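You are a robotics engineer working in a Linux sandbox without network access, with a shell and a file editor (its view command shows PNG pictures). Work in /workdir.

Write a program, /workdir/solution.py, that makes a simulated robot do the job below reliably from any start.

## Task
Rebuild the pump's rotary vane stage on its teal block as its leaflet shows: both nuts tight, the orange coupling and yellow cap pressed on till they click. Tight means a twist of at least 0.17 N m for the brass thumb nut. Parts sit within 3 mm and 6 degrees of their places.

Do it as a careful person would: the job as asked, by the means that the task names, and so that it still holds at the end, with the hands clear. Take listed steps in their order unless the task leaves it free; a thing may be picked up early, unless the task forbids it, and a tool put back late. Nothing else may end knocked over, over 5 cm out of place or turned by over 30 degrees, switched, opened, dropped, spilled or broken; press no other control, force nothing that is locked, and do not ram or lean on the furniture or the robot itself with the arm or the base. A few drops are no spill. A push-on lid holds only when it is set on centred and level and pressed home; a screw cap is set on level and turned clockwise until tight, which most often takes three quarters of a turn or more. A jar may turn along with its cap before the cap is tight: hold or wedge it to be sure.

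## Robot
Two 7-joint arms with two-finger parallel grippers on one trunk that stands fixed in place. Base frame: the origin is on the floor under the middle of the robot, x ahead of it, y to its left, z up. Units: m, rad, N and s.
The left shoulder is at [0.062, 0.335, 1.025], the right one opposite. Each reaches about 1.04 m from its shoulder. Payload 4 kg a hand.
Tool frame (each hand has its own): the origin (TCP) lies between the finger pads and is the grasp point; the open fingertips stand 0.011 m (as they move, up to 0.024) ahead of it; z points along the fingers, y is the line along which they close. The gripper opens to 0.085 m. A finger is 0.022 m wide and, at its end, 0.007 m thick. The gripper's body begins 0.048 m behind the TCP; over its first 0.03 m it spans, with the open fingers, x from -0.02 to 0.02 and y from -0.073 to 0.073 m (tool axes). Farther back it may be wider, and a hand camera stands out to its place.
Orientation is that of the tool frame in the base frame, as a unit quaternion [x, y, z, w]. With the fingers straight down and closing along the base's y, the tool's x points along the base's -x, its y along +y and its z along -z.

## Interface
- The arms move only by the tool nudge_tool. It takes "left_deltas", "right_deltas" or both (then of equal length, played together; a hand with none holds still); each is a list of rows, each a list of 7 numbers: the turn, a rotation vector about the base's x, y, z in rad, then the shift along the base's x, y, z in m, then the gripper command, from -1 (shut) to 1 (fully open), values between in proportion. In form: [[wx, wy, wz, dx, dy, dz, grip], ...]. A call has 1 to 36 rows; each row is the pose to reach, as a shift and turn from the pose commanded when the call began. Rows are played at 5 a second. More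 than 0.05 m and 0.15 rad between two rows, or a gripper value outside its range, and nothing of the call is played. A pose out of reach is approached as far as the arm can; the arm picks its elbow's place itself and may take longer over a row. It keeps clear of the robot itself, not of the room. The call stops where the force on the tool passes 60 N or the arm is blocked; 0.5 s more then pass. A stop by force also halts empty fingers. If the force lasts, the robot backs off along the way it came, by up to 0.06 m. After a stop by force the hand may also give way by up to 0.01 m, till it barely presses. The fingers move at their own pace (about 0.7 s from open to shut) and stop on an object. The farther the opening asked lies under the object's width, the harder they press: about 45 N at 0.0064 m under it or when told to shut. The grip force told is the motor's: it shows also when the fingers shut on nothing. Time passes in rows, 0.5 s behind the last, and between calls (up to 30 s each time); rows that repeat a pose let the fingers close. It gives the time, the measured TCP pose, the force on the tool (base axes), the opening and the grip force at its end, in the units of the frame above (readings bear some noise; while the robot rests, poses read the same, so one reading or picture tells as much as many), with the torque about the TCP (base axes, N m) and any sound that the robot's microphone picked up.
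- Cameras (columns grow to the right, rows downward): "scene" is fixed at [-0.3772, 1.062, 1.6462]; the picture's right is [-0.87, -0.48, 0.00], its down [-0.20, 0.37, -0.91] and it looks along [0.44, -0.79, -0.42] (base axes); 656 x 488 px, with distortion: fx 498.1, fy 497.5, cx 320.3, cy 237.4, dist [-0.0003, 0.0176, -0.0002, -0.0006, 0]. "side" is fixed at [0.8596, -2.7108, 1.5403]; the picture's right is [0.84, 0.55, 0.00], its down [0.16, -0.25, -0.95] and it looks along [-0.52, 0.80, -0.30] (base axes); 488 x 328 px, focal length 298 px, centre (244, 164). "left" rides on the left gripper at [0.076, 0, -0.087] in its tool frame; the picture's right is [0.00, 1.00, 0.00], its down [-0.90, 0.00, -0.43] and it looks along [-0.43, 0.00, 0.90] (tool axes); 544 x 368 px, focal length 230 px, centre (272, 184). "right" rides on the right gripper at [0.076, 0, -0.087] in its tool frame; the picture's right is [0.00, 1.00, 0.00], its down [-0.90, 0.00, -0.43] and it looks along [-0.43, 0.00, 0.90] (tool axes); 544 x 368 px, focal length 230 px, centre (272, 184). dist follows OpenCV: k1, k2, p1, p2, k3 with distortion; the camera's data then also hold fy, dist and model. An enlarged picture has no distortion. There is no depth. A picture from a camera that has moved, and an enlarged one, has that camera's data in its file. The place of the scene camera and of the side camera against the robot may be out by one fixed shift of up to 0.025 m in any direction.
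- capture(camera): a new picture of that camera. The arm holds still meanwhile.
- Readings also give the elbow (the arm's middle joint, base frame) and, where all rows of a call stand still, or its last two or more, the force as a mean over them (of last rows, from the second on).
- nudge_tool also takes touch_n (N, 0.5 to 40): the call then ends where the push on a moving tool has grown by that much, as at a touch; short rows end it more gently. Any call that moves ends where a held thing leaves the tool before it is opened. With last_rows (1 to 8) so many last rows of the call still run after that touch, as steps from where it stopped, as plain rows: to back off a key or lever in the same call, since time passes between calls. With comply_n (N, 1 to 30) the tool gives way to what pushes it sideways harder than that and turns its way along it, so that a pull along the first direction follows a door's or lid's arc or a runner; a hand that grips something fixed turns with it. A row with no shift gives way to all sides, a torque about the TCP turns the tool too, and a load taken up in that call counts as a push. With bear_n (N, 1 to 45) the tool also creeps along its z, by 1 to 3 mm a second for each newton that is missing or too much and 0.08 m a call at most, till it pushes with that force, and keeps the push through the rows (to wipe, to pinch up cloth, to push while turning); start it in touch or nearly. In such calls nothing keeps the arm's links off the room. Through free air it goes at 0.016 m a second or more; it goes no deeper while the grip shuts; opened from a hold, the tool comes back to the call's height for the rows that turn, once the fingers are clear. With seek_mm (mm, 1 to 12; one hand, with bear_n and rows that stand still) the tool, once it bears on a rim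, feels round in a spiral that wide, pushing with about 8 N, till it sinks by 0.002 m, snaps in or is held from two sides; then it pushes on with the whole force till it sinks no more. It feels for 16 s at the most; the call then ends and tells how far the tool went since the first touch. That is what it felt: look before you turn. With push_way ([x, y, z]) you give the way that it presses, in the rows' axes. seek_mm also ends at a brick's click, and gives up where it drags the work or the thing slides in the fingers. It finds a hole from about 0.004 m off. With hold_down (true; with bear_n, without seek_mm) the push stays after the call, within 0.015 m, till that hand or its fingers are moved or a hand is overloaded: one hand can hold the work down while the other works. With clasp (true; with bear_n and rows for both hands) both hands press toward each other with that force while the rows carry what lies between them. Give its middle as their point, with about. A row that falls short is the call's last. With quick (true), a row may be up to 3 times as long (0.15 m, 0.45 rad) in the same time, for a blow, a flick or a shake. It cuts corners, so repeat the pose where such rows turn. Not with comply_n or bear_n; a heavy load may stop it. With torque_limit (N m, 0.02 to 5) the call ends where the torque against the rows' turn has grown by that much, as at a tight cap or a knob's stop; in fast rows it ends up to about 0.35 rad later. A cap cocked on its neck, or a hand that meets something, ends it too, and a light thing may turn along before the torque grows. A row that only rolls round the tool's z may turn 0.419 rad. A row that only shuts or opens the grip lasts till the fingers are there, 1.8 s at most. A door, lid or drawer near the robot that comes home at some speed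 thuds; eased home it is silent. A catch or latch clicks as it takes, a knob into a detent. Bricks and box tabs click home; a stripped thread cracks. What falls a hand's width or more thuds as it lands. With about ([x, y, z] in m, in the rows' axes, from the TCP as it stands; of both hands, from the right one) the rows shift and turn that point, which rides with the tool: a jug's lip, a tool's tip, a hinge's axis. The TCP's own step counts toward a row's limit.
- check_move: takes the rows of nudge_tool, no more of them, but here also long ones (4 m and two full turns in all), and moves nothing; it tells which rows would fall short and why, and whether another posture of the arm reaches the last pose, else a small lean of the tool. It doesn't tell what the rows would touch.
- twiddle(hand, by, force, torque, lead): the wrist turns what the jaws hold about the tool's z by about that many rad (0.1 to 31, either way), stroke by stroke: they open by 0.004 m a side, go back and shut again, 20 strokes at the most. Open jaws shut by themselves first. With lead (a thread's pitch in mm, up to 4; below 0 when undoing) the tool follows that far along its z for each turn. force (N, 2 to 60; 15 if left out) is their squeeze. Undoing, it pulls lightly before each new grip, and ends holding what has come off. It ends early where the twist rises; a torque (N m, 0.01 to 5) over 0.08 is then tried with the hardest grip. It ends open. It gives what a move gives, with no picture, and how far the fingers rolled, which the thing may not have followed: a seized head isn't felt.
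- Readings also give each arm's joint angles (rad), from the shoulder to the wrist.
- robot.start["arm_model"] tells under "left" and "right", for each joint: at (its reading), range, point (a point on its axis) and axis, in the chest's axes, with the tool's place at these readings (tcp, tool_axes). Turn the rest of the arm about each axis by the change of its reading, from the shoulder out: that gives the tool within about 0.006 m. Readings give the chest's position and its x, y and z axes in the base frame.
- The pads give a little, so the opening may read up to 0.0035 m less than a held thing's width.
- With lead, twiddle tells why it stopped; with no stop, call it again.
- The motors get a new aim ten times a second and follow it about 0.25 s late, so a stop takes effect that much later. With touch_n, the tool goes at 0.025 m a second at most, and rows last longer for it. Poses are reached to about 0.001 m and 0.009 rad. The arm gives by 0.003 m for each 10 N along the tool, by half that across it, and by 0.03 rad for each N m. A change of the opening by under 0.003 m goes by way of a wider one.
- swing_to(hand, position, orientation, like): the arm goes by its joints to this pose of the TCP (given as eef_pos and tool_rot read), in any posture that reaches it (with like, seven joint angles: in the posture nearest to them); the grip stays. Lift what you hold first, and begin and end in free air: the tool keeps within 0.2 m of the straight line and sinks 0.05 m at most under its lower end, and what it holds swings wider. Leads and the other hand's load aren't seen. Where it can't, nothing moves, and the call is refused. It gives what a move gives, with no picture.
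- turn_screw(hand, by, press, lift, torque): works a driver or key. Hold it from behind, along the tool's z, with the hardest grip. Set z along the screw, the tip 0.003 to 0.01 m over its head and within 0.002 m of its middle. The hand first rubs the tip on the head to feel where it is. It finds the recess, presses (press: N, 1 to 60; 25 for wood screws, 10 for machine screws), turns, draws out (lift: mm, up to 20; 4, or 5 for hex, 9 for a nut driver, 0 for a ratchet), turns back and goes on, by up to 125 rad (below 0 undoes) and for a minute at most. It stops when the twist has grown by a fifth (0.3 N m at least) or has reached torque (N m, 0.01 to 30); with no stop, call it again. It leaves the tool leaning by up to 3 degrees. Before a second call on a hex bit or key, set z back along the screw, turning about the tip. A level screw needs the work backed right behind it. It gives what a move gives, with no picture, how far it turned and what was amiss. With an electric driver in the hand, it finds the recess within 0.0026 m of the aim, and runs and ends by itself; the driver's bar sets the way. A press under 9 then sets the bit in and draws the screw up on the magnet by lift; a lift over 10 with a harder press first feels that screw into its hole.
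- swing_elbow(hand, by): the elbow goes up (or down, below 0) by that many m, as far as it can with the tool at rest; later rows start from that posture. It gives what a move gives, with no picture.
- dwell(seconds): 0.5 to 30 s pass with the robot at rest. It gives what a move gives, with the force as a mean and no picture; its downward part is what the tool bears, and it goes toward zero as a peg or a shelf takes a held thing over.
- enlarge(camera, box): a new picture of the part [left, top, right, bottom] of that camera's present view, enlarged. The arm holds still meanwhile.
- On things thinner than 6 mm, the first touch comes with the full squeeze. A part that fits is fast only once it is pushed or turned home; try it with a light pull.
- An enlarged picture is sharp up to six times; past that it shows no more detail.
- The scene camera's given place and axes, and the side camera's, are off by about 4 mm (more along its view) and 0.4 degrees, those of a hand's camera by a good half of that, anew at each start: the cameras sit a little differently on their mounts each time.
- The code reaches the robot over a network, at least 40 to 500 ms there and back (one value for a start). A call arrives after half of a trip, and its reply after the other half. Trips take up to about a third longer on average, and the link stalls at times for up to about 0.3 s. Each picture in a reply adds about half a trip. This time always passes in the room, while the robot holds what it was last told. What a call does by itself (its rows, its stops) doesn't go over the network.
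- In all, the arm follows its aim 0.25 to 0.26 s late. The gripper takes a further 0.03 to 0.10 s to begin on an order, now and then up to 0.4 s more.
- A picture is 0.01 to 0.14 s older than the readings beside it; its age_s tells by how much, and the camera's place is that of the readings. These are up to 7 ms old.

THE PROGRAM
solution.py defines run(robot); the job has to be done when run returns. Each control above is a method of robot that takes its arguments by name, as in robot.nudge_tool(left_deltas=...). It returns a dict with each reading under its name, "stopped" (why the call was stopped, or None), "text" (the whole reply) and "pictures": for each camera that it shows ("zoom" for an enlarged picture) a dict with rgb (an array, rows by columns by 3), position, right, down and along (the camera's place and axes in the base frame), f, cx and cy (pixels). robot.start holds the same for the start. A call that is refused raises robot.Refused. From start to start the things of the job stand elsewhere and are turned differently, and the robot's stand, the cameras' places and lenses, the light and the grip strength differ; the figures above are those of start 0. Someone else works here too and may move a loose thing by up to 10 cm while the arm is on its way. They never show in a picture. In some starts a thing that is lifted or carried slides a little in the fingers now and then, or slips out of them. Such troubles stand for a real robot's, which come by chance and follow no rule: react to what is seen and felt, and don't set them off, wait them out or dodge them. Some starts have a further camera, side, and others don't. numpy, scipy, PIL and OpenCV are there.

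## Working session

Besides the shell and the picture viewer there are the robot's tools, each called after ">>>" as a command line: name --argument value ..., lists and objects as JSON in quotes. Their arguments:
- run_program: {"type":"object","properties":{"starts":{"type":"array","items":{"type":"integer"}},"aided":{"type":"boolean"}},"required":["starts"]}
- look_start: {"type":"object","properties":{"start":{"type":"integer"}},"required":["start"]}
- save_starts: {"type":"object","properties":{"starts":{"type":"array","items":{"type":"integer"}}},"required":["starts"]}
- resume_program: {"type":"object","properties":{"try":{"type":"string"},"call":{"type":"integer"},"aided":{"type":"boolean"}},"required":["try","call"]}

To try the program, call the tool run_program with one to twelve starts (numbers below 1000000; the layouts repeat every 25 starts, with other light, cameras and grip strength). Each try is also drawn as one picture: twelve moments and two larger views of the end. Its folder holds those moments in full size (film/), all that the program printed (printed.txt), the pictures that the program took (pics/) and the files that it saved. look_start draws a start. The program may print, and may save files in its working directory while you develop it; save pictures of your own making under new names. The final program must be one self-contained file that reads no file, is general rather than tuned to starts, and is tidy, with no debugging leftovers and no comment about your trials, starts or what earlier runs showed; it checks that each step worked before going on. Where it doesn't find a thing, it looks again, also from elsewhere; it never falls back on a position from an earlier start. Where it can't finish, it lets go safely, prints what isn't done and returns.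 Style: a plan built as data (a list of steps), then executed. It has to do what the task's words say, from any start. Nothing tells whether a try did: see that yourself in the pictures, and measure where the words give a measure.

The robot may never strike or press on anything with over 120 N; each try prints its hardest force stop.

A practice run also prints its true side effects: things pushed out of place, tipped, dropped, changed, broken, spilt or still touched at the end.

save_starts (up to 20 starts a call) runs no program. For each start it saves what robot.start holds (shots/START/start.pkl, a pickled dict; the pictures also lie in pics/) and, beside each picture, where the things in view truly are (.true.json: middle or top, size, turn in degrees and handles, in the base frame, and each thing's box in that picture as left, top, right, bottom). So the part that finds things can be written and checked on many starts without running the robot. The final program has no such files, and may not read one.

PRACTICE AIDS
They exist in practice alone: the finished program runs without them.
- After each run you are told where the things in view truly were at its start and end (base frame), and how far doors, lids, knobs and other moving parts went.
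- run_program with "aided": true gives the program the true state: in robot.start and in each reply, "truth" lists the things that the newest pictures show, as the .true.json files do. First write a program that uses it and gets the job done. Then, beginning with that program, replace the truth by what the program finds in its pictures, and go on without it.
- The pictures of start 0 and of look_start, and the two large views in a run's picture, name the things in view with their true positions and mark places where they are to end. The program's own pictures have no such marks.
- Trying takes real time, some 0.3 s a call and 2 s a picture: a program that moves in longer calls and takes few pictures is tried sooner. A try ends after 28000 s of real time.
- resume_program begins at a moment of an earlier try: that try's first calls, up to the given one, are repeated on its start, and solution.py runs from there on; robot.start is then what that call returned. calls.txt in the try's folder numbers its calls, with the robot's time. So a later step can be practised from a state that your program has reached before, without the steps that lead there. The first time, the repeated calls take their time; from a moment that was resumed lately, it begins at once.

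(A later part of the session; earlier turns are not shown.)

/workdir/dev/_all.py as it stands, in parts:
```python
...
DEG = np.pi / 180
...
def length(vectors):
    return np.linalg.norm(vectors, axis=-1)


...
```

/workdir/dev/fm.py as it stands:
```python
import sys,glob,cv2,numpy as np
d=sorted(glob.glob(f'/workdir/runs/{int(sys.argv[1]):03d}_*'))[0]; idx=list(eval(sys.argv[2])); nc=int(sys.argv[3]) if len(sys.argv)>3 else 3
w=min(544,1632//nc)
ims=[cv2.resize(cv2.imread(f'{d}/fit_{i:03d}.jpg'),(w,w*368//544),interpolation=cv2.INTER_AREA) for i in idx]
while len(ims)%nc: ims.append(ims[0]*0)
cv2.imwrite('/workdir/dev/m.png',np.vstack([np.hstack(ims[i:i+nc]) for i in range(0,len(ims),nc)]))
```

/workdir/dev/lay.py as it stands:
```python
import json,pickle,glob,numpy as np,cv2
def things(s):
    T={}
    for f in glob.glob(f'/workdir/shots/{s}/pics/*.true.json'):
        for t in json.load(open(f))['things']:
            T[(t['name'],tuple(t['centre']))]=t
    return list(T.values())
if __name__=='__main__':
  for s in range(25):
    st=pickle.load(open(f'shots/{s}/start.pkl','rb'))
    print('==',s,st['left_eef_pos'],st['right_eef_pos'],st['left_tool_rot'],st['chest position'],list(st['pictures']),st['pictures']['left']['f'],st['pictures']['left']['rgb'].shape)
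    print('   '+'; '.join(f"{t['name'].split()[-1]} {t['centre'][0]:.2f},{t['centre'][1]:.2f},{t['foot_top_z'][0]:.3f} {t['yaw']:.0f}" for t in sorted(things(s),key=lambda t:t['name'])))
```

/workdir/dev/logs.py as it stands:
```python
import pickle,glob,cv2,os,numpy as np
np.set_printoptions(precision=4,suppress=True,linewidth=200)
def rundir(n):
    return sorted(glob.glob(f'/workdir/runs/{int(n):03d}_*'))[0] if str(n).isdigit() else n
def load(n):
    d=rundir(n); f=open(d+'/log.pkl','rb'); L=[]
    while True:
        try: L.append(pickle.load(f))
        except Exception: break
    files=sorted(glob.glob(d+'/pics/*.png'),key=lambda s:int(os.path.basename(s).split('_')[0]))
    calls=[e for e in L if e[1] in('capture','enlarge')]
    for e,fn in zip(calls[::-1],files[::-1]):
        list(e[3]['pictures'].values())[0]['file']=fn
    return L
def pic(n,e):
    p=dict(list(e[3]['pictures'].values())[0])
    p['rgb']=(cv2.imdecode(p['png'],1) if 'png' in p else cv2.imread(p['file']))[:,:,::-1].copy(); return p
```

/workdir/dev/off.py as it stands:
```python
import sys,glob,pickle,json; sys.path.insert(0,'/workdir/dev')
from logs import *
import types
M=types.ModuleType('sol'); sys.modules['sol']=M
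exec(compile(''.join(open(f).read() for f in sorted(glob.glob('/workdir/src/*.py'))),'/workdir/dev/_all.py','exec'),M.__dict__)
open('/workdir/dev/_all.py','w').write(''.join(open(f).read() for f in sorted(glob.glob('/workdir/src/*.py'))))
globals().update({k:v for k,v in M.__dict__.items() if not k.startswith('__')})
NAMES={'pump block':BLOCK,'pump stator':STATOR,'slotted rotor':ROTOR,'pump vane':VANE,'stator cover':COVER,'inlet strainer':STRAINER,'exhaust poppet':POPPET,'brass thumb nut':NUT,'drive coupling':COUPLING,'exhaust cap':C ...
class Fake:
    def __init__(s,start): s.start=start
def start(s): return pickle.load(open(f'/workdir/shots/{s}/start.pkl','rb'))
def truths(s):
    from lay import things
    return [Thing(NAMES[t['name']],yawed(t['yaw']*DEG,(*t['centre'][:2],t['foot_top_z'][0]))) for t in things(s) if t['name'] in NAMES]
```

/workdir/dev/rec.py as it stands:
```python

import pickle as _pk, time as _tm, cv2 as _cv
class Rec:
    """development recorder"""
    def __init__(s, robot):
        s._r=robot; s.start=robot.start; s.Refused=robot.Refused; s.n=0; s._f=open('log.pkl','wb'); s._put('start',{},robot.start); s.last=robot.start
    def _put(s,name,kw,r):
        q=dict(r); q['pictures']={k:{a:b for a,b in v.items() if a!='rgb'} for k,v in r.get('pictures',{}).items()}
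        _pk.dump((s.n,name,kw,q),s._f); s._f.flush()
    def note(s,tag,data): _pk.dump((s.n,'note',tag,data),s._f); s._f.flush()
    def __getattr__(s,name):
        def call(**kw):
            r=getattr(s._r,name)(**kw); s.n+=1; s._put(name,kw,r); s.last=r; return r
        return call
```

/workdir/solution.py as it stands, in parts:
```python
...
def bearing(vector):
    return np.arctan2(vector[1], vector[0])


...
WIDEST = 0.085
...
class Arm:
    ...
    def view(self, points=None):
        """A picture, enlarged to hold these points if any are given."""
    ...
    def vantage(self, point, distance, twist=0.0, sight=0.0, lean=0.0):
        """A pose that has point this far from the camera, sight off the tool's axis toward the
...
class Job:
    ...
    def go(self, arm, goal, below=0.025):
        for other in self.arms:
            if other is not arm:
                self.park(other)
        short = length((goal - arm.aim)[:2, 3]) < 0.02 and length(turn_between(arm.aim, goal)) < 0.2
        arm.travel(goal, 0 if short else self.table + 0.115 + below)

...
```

```bash
cd /workdir && python dev/fm.py 8 "[3,7,10,13,16,17,19,22,23,29,39,45]" 3 && cat runs/008*/calls.txt | head -60
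```

```text
1 5.2 s nudge_tool
2 7.6 s nudge_tool
3 11.3 s nudge_tool
4 11.5 s enlarge
5 14.2 s nudge_tool
6 14.3 s enlarge
7 17.0 s nudge_tool
8 17.1 s enlarge
9 19.8 s nudge_tool
10 19.9 s enlarge
11 22.6 s nudge_tool
12 22.7 s enlarge
13 27.6 s nudge_tool
14 27.7 s enlarge
15 30.2 s nudge_tool
16 30.3 s enlarge
17 31.3 s nudge_tool
18 33.1 s nudge_tool
19 34.6 s nudge_tool
20 34.7 s enlarge
21 36.7 s nudge_tool
22 40.8 s nudge_tool
23 40.9 s enlarge
24 41.1 s enlarge
25 42.1 s nudge_tool
26 42.9 s nudge_tool
27 43.7 s nudge_tool
28 48.6 s nudge_tool
29 50.1 s nudge_tool
30 51.4 s nudge_tool
31 52.8 s nudge_tool
32 53.9 s nudge_tool
33 55.5 s nudge_tool
34 57.5 s nudge_tool
35 57.7 s enlarge
36 60.1 s nudge_tool
37 60.2 s enlarge
38 62.4 s nudge_tool
39 62.6 s enlarge
40 63.5 s nudge_tool
41 65.6 s nudge_tool
42 66.6 s nudge_tool
43 66.8 s enlarge
44 68.7 s nudge_tool
45 72.9 s nudge_tool
46 73.1 s enlarge
47 73.3 s enlarge
48 74.3 s nudge_tool
49 75.2 s nudge_tool
50 76.0 s nudge_tool
51 81.3 s nudge_tool
52 82.8 s nudge_tool
53 84.4 s nudge_tool
54 86.3 s nudge_tool
55 86.4 s enlarge
56 90.9 s nudge_tool
57 91.0 s enlarge
58 93.3 s nudge_tool
59 93.5 s enlarge
60 94.4 s nudge_tool
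```

View /workdir/dev/m.png

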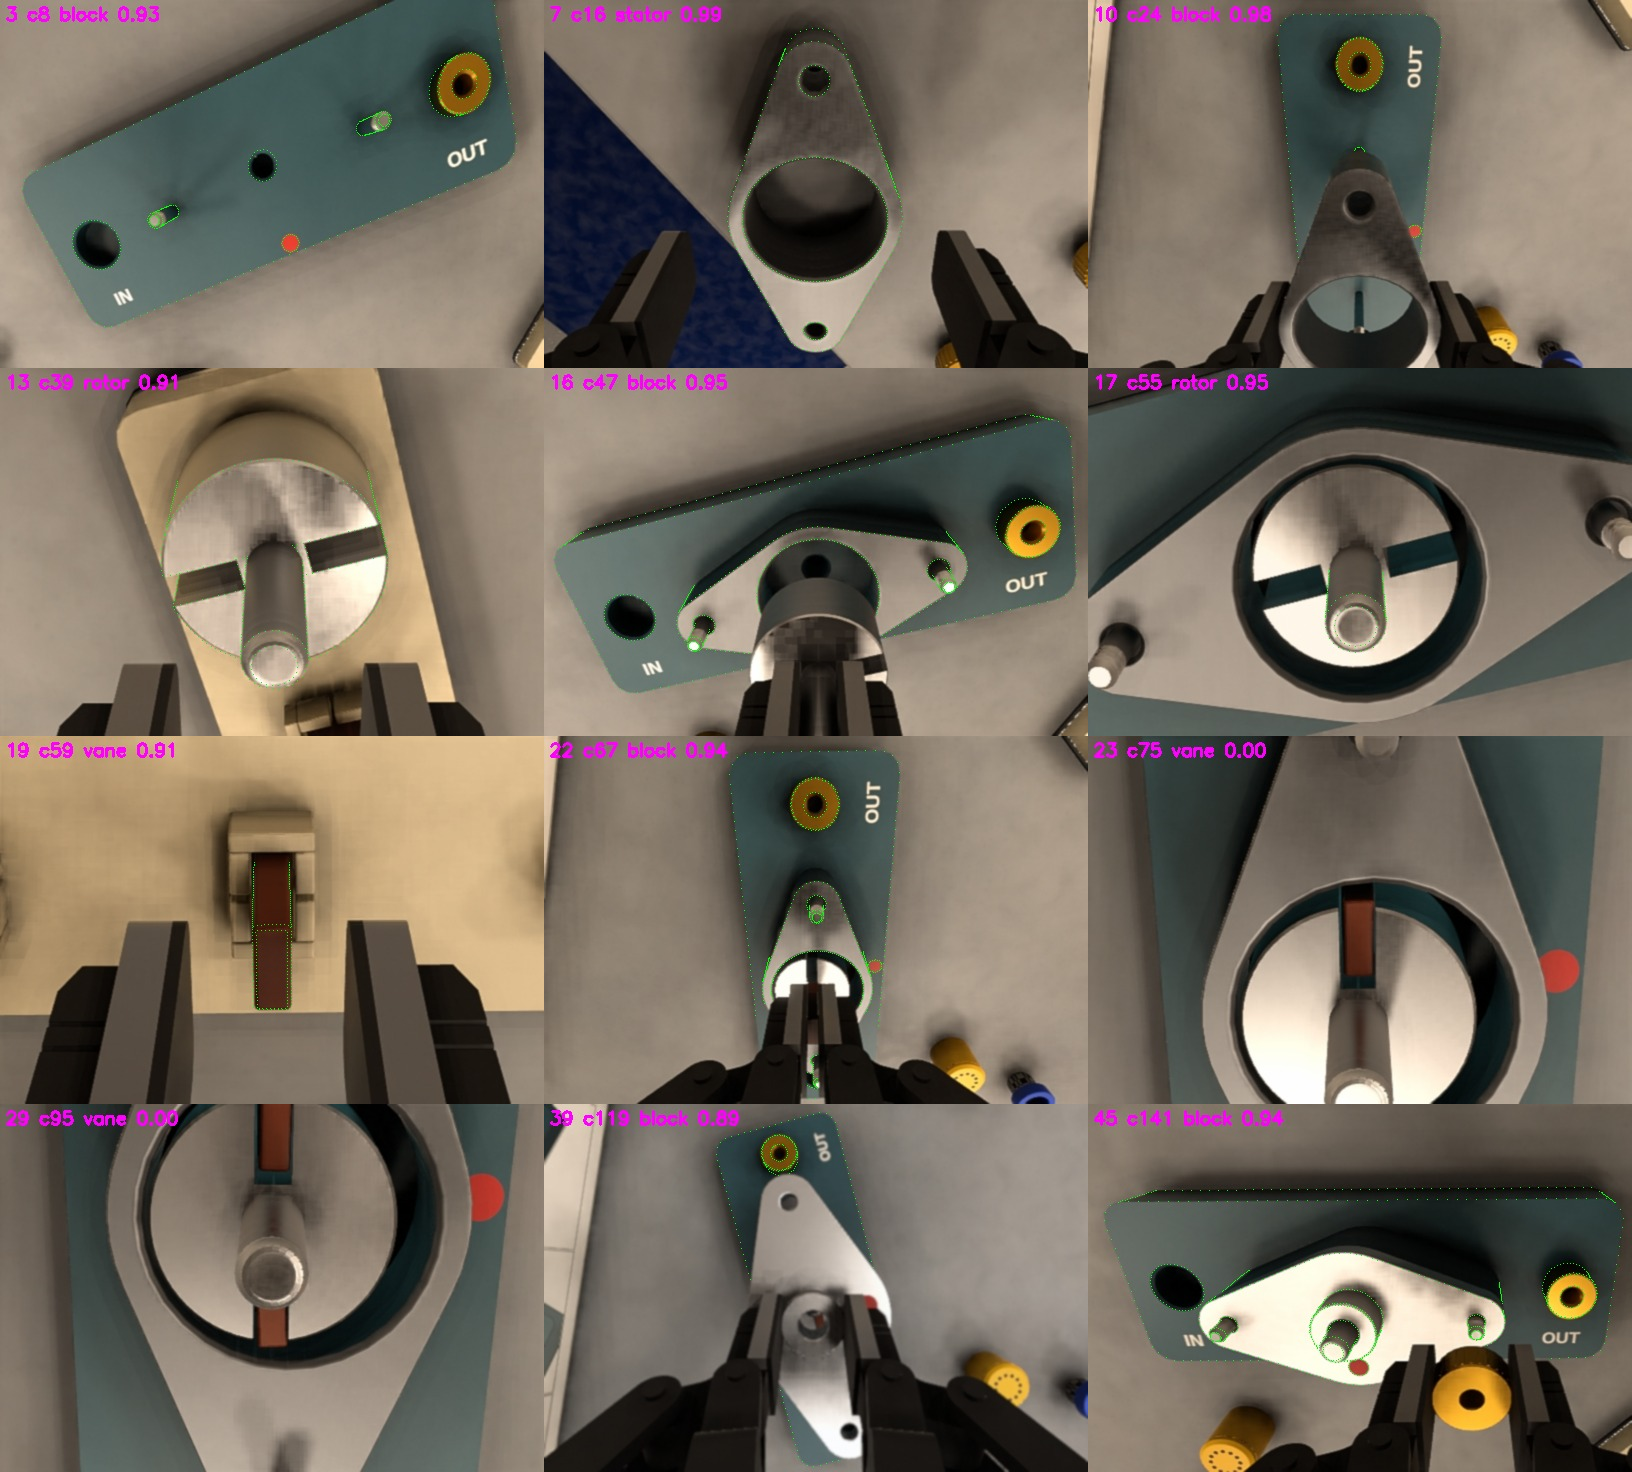

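```bash
cd /workdir && cat > dev/t3.py <<'EOF'
from off import *
from lay import things
for s in range(25):
    T=things(s); L=[t for t in T if 'vane stage leaflet' in t['name']][0]
    a=L['yaw']*DEG; n=np.array([-np.sin(a),np.cos(a)]); d=n@L['centre'][:2]
    P=[t for t in T if t['name'] in NAMES]; C=[t for t in T if t['name'] not in NAMES and 'leaflet' not in t['name']]
    b=[t for t in P if t['name']=='pump block'][0]
    best=min(((np.hypot(*(np.array(p['centre'][:2])-c['centre'][:2]))-max(c['size'][:2])/2,p['name'],c['name'],c['size'][2]) for p in P if 'stand' not in p['name'] for c in C),default=(9,'','',0))
    st=start(s)
    print(s,len(P),f"normal {np.degrees(np.arctan2(n[1],n[0])):.0f} d {d:.2f} block {b['centre'][:2]} {b['yaw']:.0f} depth {n@b['centre'][:2]:.2f} range {min(n@p['centre'][:2] for p in P):.2f}-{max(n@p['centre'][:2] for p in P):.2f} clutter {best[0]:.3f} {best[1:]}",np.round(st['left_eef_pos'],2),np.round(st['right_eef_pos'],2))
print({t['name'] for s in range(25) for t in things(s)})
EOF
cd dev && python t3.py
```

```text
0 13 normal 42 d 0.92 block [0.709, 0.118] -139 depth 0.61 range 0.40-0.76 clutter 9.000 ('', '', 0) [0.51 0.36 1.03] [ 0.45 -0.11  1.05]
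1 13 normal 43 d 0.76 block [0.593, 0.031] -51 depth 0.45 range 0.25-0.62 clutter 0.094 ('pump vane', 'funnel cup', 0.068) [0.51 0.32 1.  ] [ 0.52 -0.16  0.98]
2 13 normal 42 d 0.82 block [0.559, 0.157] -50 depth 0.52 range 0.27-0.66 clutter 0.141 ('exhaust poppet', 'funnel cup', 0.068) [0.45 0.31 1.05] [ 0.46 -0.07  1.03]Traceback (most recent call last):
  File "/workdir/dev/t3.py", line 4, in <module>
    T=things(s); L=[t for t in T if 'vane stage leaflet' in t['name']][0]
                   ~~~~~~~~~~~~~~~~~~~~~~~~~~~~~~~~~~~~~~~~~~~~~~~~~~~^^^
IndexError: list index out of range
```

View /workdir/runs/008_start5/film.png

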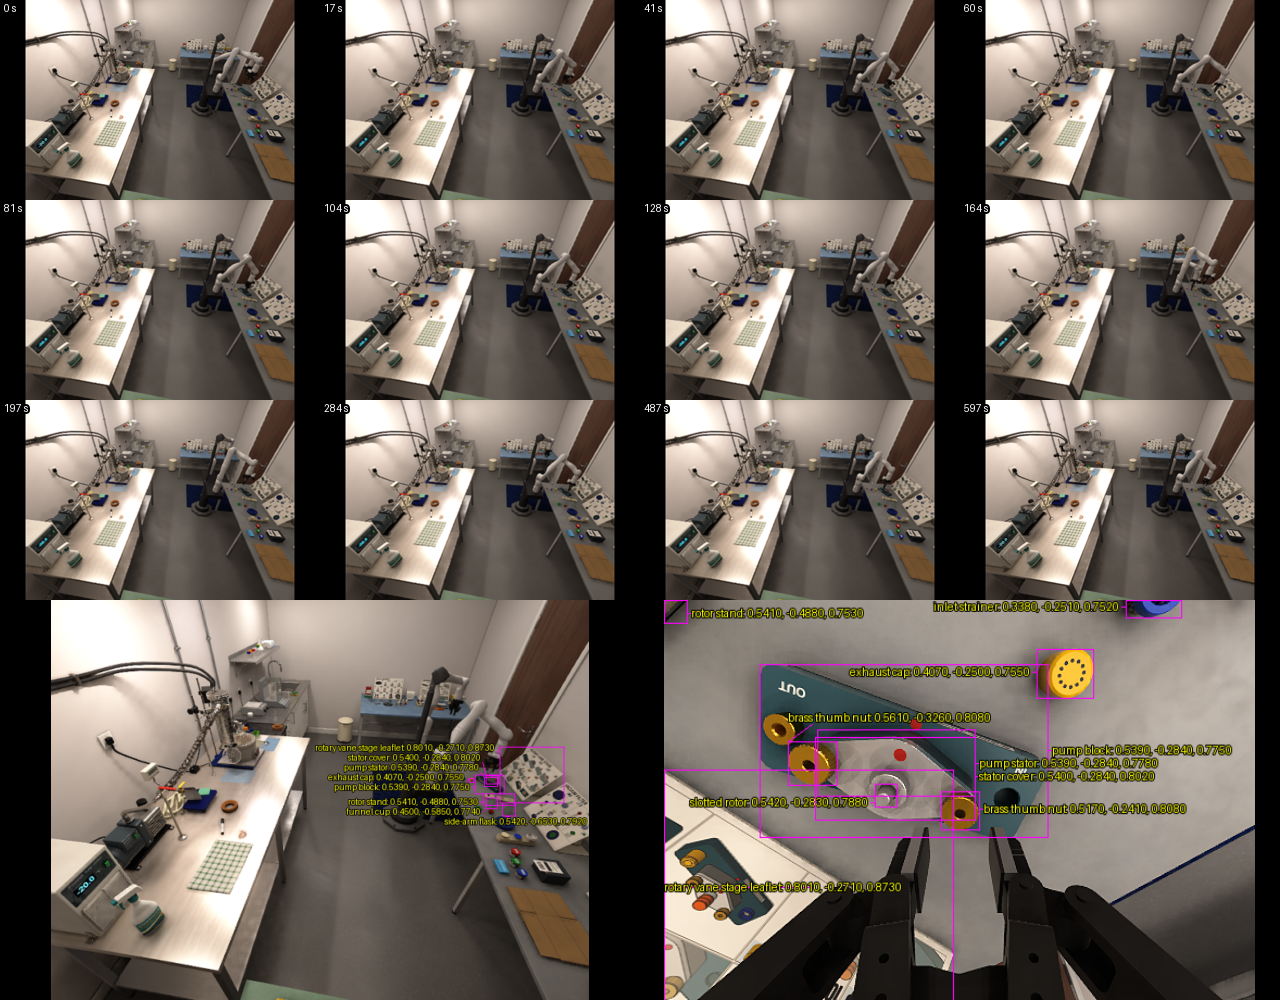

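```bash
cd /workdir/dev && cat > t3.py <<'EOF'
from off import *
from lay import things
for s in range(25):
    T=things(s); L=[t for t in T if 'leaflet' in t['name']]
    P=[t for t in T if t['name'] in NAMES]; C=[t for t in T if t['name'] not in NAMES and 'leaflet' not in t['name']]
    b=[t for t in P if t['name']=='pump block'][0]
    best=min(((np.hypot(*(np.array(p['centre'][:2])-c['centre'][:2]))-max(c['size'][:2])/2,p['name'][-6:],c['name'][-5:]) for p in P if 'stand' not in p['name'] for c in C),default=(9,'',''))
    st=start(s); w=''
    if L:
        L=L[0];a=L['yaw']*DEG; n=np.array([-np.sin(a),np.cos(a)]); d=n@L['centre'][:2]
        w=f"n {np.degrees(np.arctan2(n[1],n[0])):.0f} d {d:.2f} blk {n@b['centre'][:2]:.2f} rng {min(n@p['centre'][:2] for p in P):.2f}-{max(n@p['centre'][:2] for p in P):.2f}"
    xy=np.array([p['centre'][:2] for p in P])
    print(s,len(P),w,b['centre'][:2],xy.min(0).round(2),xy.max(0).round(2),f"far {length(xy-b['centre'][:2]).max():.2f} cl {best[0]:.3f}",*best[1:])
print({t['name'] for s in range(25) for t in things(s)})
EOF
python t3.py
```

```text
0 13 n 42 d 0.92 blk 0.61 rng 0.40-0.76 [0.709, 0.118] [ 0.42 -0.07] [0.79 0.32] far 0.33 cl 9.000  
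1 13 n 43 d 0.76 blk 0.45 rng 0.25-0.62 [0.593, 0.031] [ 0.37 -0.15] [0.75 0.21] far 0.22 cl 0.094 p vane l cup
2 13 n 42 d 0.82 blk 0.52 rng 0.27-0.66 [0.559, 0.157] [ 0.32 -0.07] [0.8  0.32] far 0.25 cl 0.141 poppet l cup
3 13  [0.604, 0.221] [0.35 0.05] [0.79 0.39] far 0.26 cl 0.105 p vane l cup
4 13 n 43 d 0.75 blk 0.47 rng 0.27-0.59 [0.6, 0.044] [ 0.34 -0.17] [0.83 0.2 ] far 0.27 cl 0.092 poppet l cup
5 13 n 3 d 0.79 blk 0.52 rng 0.27-0.59 [0.539, -0.284] [ 0.28 -0.51] [ 0.61 -0.05] far 0.27 cl 0.086 poppet l cup
6 12 n 38 d 0.85 blk 0.59 rng 0.35-0.71 [0.62, 0.172] [ 0.32 -0.02] [0.81 0.34] far 0.31 cl 0.105 p vane l cup
7 13 n 47 d 0.78 blk 0.55 rng 0.27-0.60 [0.613, 0.182] [ 0.28 -0.14] [0.75 0.34] far 0.34 cl 0.121  rotor l cup
8 13 n 48 d 0.84 blk 0.56 rng 0.31-0.64 [0.599, 0.22] [ 0.34 -0.  ] [0.81 0.4 ] far 0.28 cl 0.076 upling l cup
9 13 n 47 d 0.77 blk 0.46 rng 0.26-0.60 [0.578, 0.085] [ 0.38 -0.13] [0.76 0.22] far 0.25 cl 0.057  rotor l cup
10 12  [0.636, 0.174] [ 0.45 -0.13] [0.84 0.34] far 0.31 cl 9.000  
11 12 n 42 d 0.84 blk 0.61 rng 0.34-0.66 [0.633, 0.207] [ 0.35 -0.13] [0.78 0.39] far 0.34 cl 0.087 poppet l cup
12 11  [0.488, -0.244] [ 0.28 -0.44] [ 0.62 -0.04] far 0.22 cl 0.064 poppet l cup
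13 11 n 41 d 0.84 blk 0.57 rng 0.40-0.64 [0.582, 0.205] [0.34 0.02] [0.82 0.4 ] far 0.30 cl 0.179 mb nut l lid
14 12  [0.59, -0.216] [ 0.34 -0.44] [ 0.68 -0.02] far 0.26 cl 0.069 poppet l cup
15 13  [0.554, 0.109] [ 0.41 -0.25] [0.78 0.26] far 0.37 cl 0.068 poppet l cup
16 13 n 47 d 0.84 blk 0.50 rng 0.32-0.63 [0.508, 0.212] [ 0.33 -0.03] [0.77 0.29] far 0.30 cl 0.068 p vane l cup
17 12  [0.497, -0.254] [ 0.28 -0.49] [ 0.63 -0.06] far 0.32 cl 0.069 poppet l cup
18 12 n 47 d 0.82 blk 0.55 rng 0.34-0.62 [0.627, 0.162] [ 0.36 -0.1 ] [0.83 0.32] far 0.27 cl 0.062 st cap l lid
19 13  [0.475, -0.258] [ 0.34 -0.46] [0.62 0.02] far 0.30 cl 0.050 p vane l cup
20 13 n 42 d 0.80 blk 0.49 rng 0.32-0.63 [0.578, 0.095] [ 0.33 -0.1 ] [0.77 0.31] far 0.25 cl 0.060 p vane l cup
21 13  [0.619, -0.027] [ 0.37 -0.25] [0.76 0.24] far 0.28 cl 0.061 p vane l cup
22 12 n 47 d 0.78 blk 0.43 rng 0.27-0.57 [0.644, -0.01] [ 0.42 -0.19] [0.85 0.22] far 0.28 cl 9.000  
23 13 n 41 d 0.85 blk 0.54 rng 0.39-0.68 [0.574, 0.166] [0.37 0.  ] [0.76 0.45] far 0.29 cl 9.000  
24 12  [0.486, 0.099] [ 0.33 -0.14] [0.62 0.25] far 0.26 cl 0.070  rotor l cup
{'exhaust poppet', 'flask weight ring', 'exhaust cap', 'pump stator', 'funnel lid', 'stator cover', 'side-arm flask', 'pump vane', 'rotary vane stage leaflet', 'brass thumb nut', 'slotted rotor', 'funnel cup', 'pump block', 'drive coupling', 'inlet strainer', 'rotor stand', 'rubber bung'}
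```

```bash
cd /workdir && cat > dev/exp2.py <<'EOF'
def run(robot):
    robot=Rec(robot)
    job=Job(robot)
    for arm in job.arms:
        arm.opening=WIDEST
        for x,y,lean in [(0.42,0.2,0),(0.7,0.15,20)]:
            p=np.array([x,y*arm.sign,0.74])
            pose=arm.vantage(p,0.44,-bearing(p-arm.shoulder),10*DEG,lean*DEG)
            job.go(arm,pose)
            arm.view()
            for box in ([40,20,312,204],[232,20,504,204]):
                robot.enlarge(camera=arm.side,box=box)
EOF
cat src/*.py dev/rec.py dev/exp2.py > solution.py
```

```text
(no output)
```

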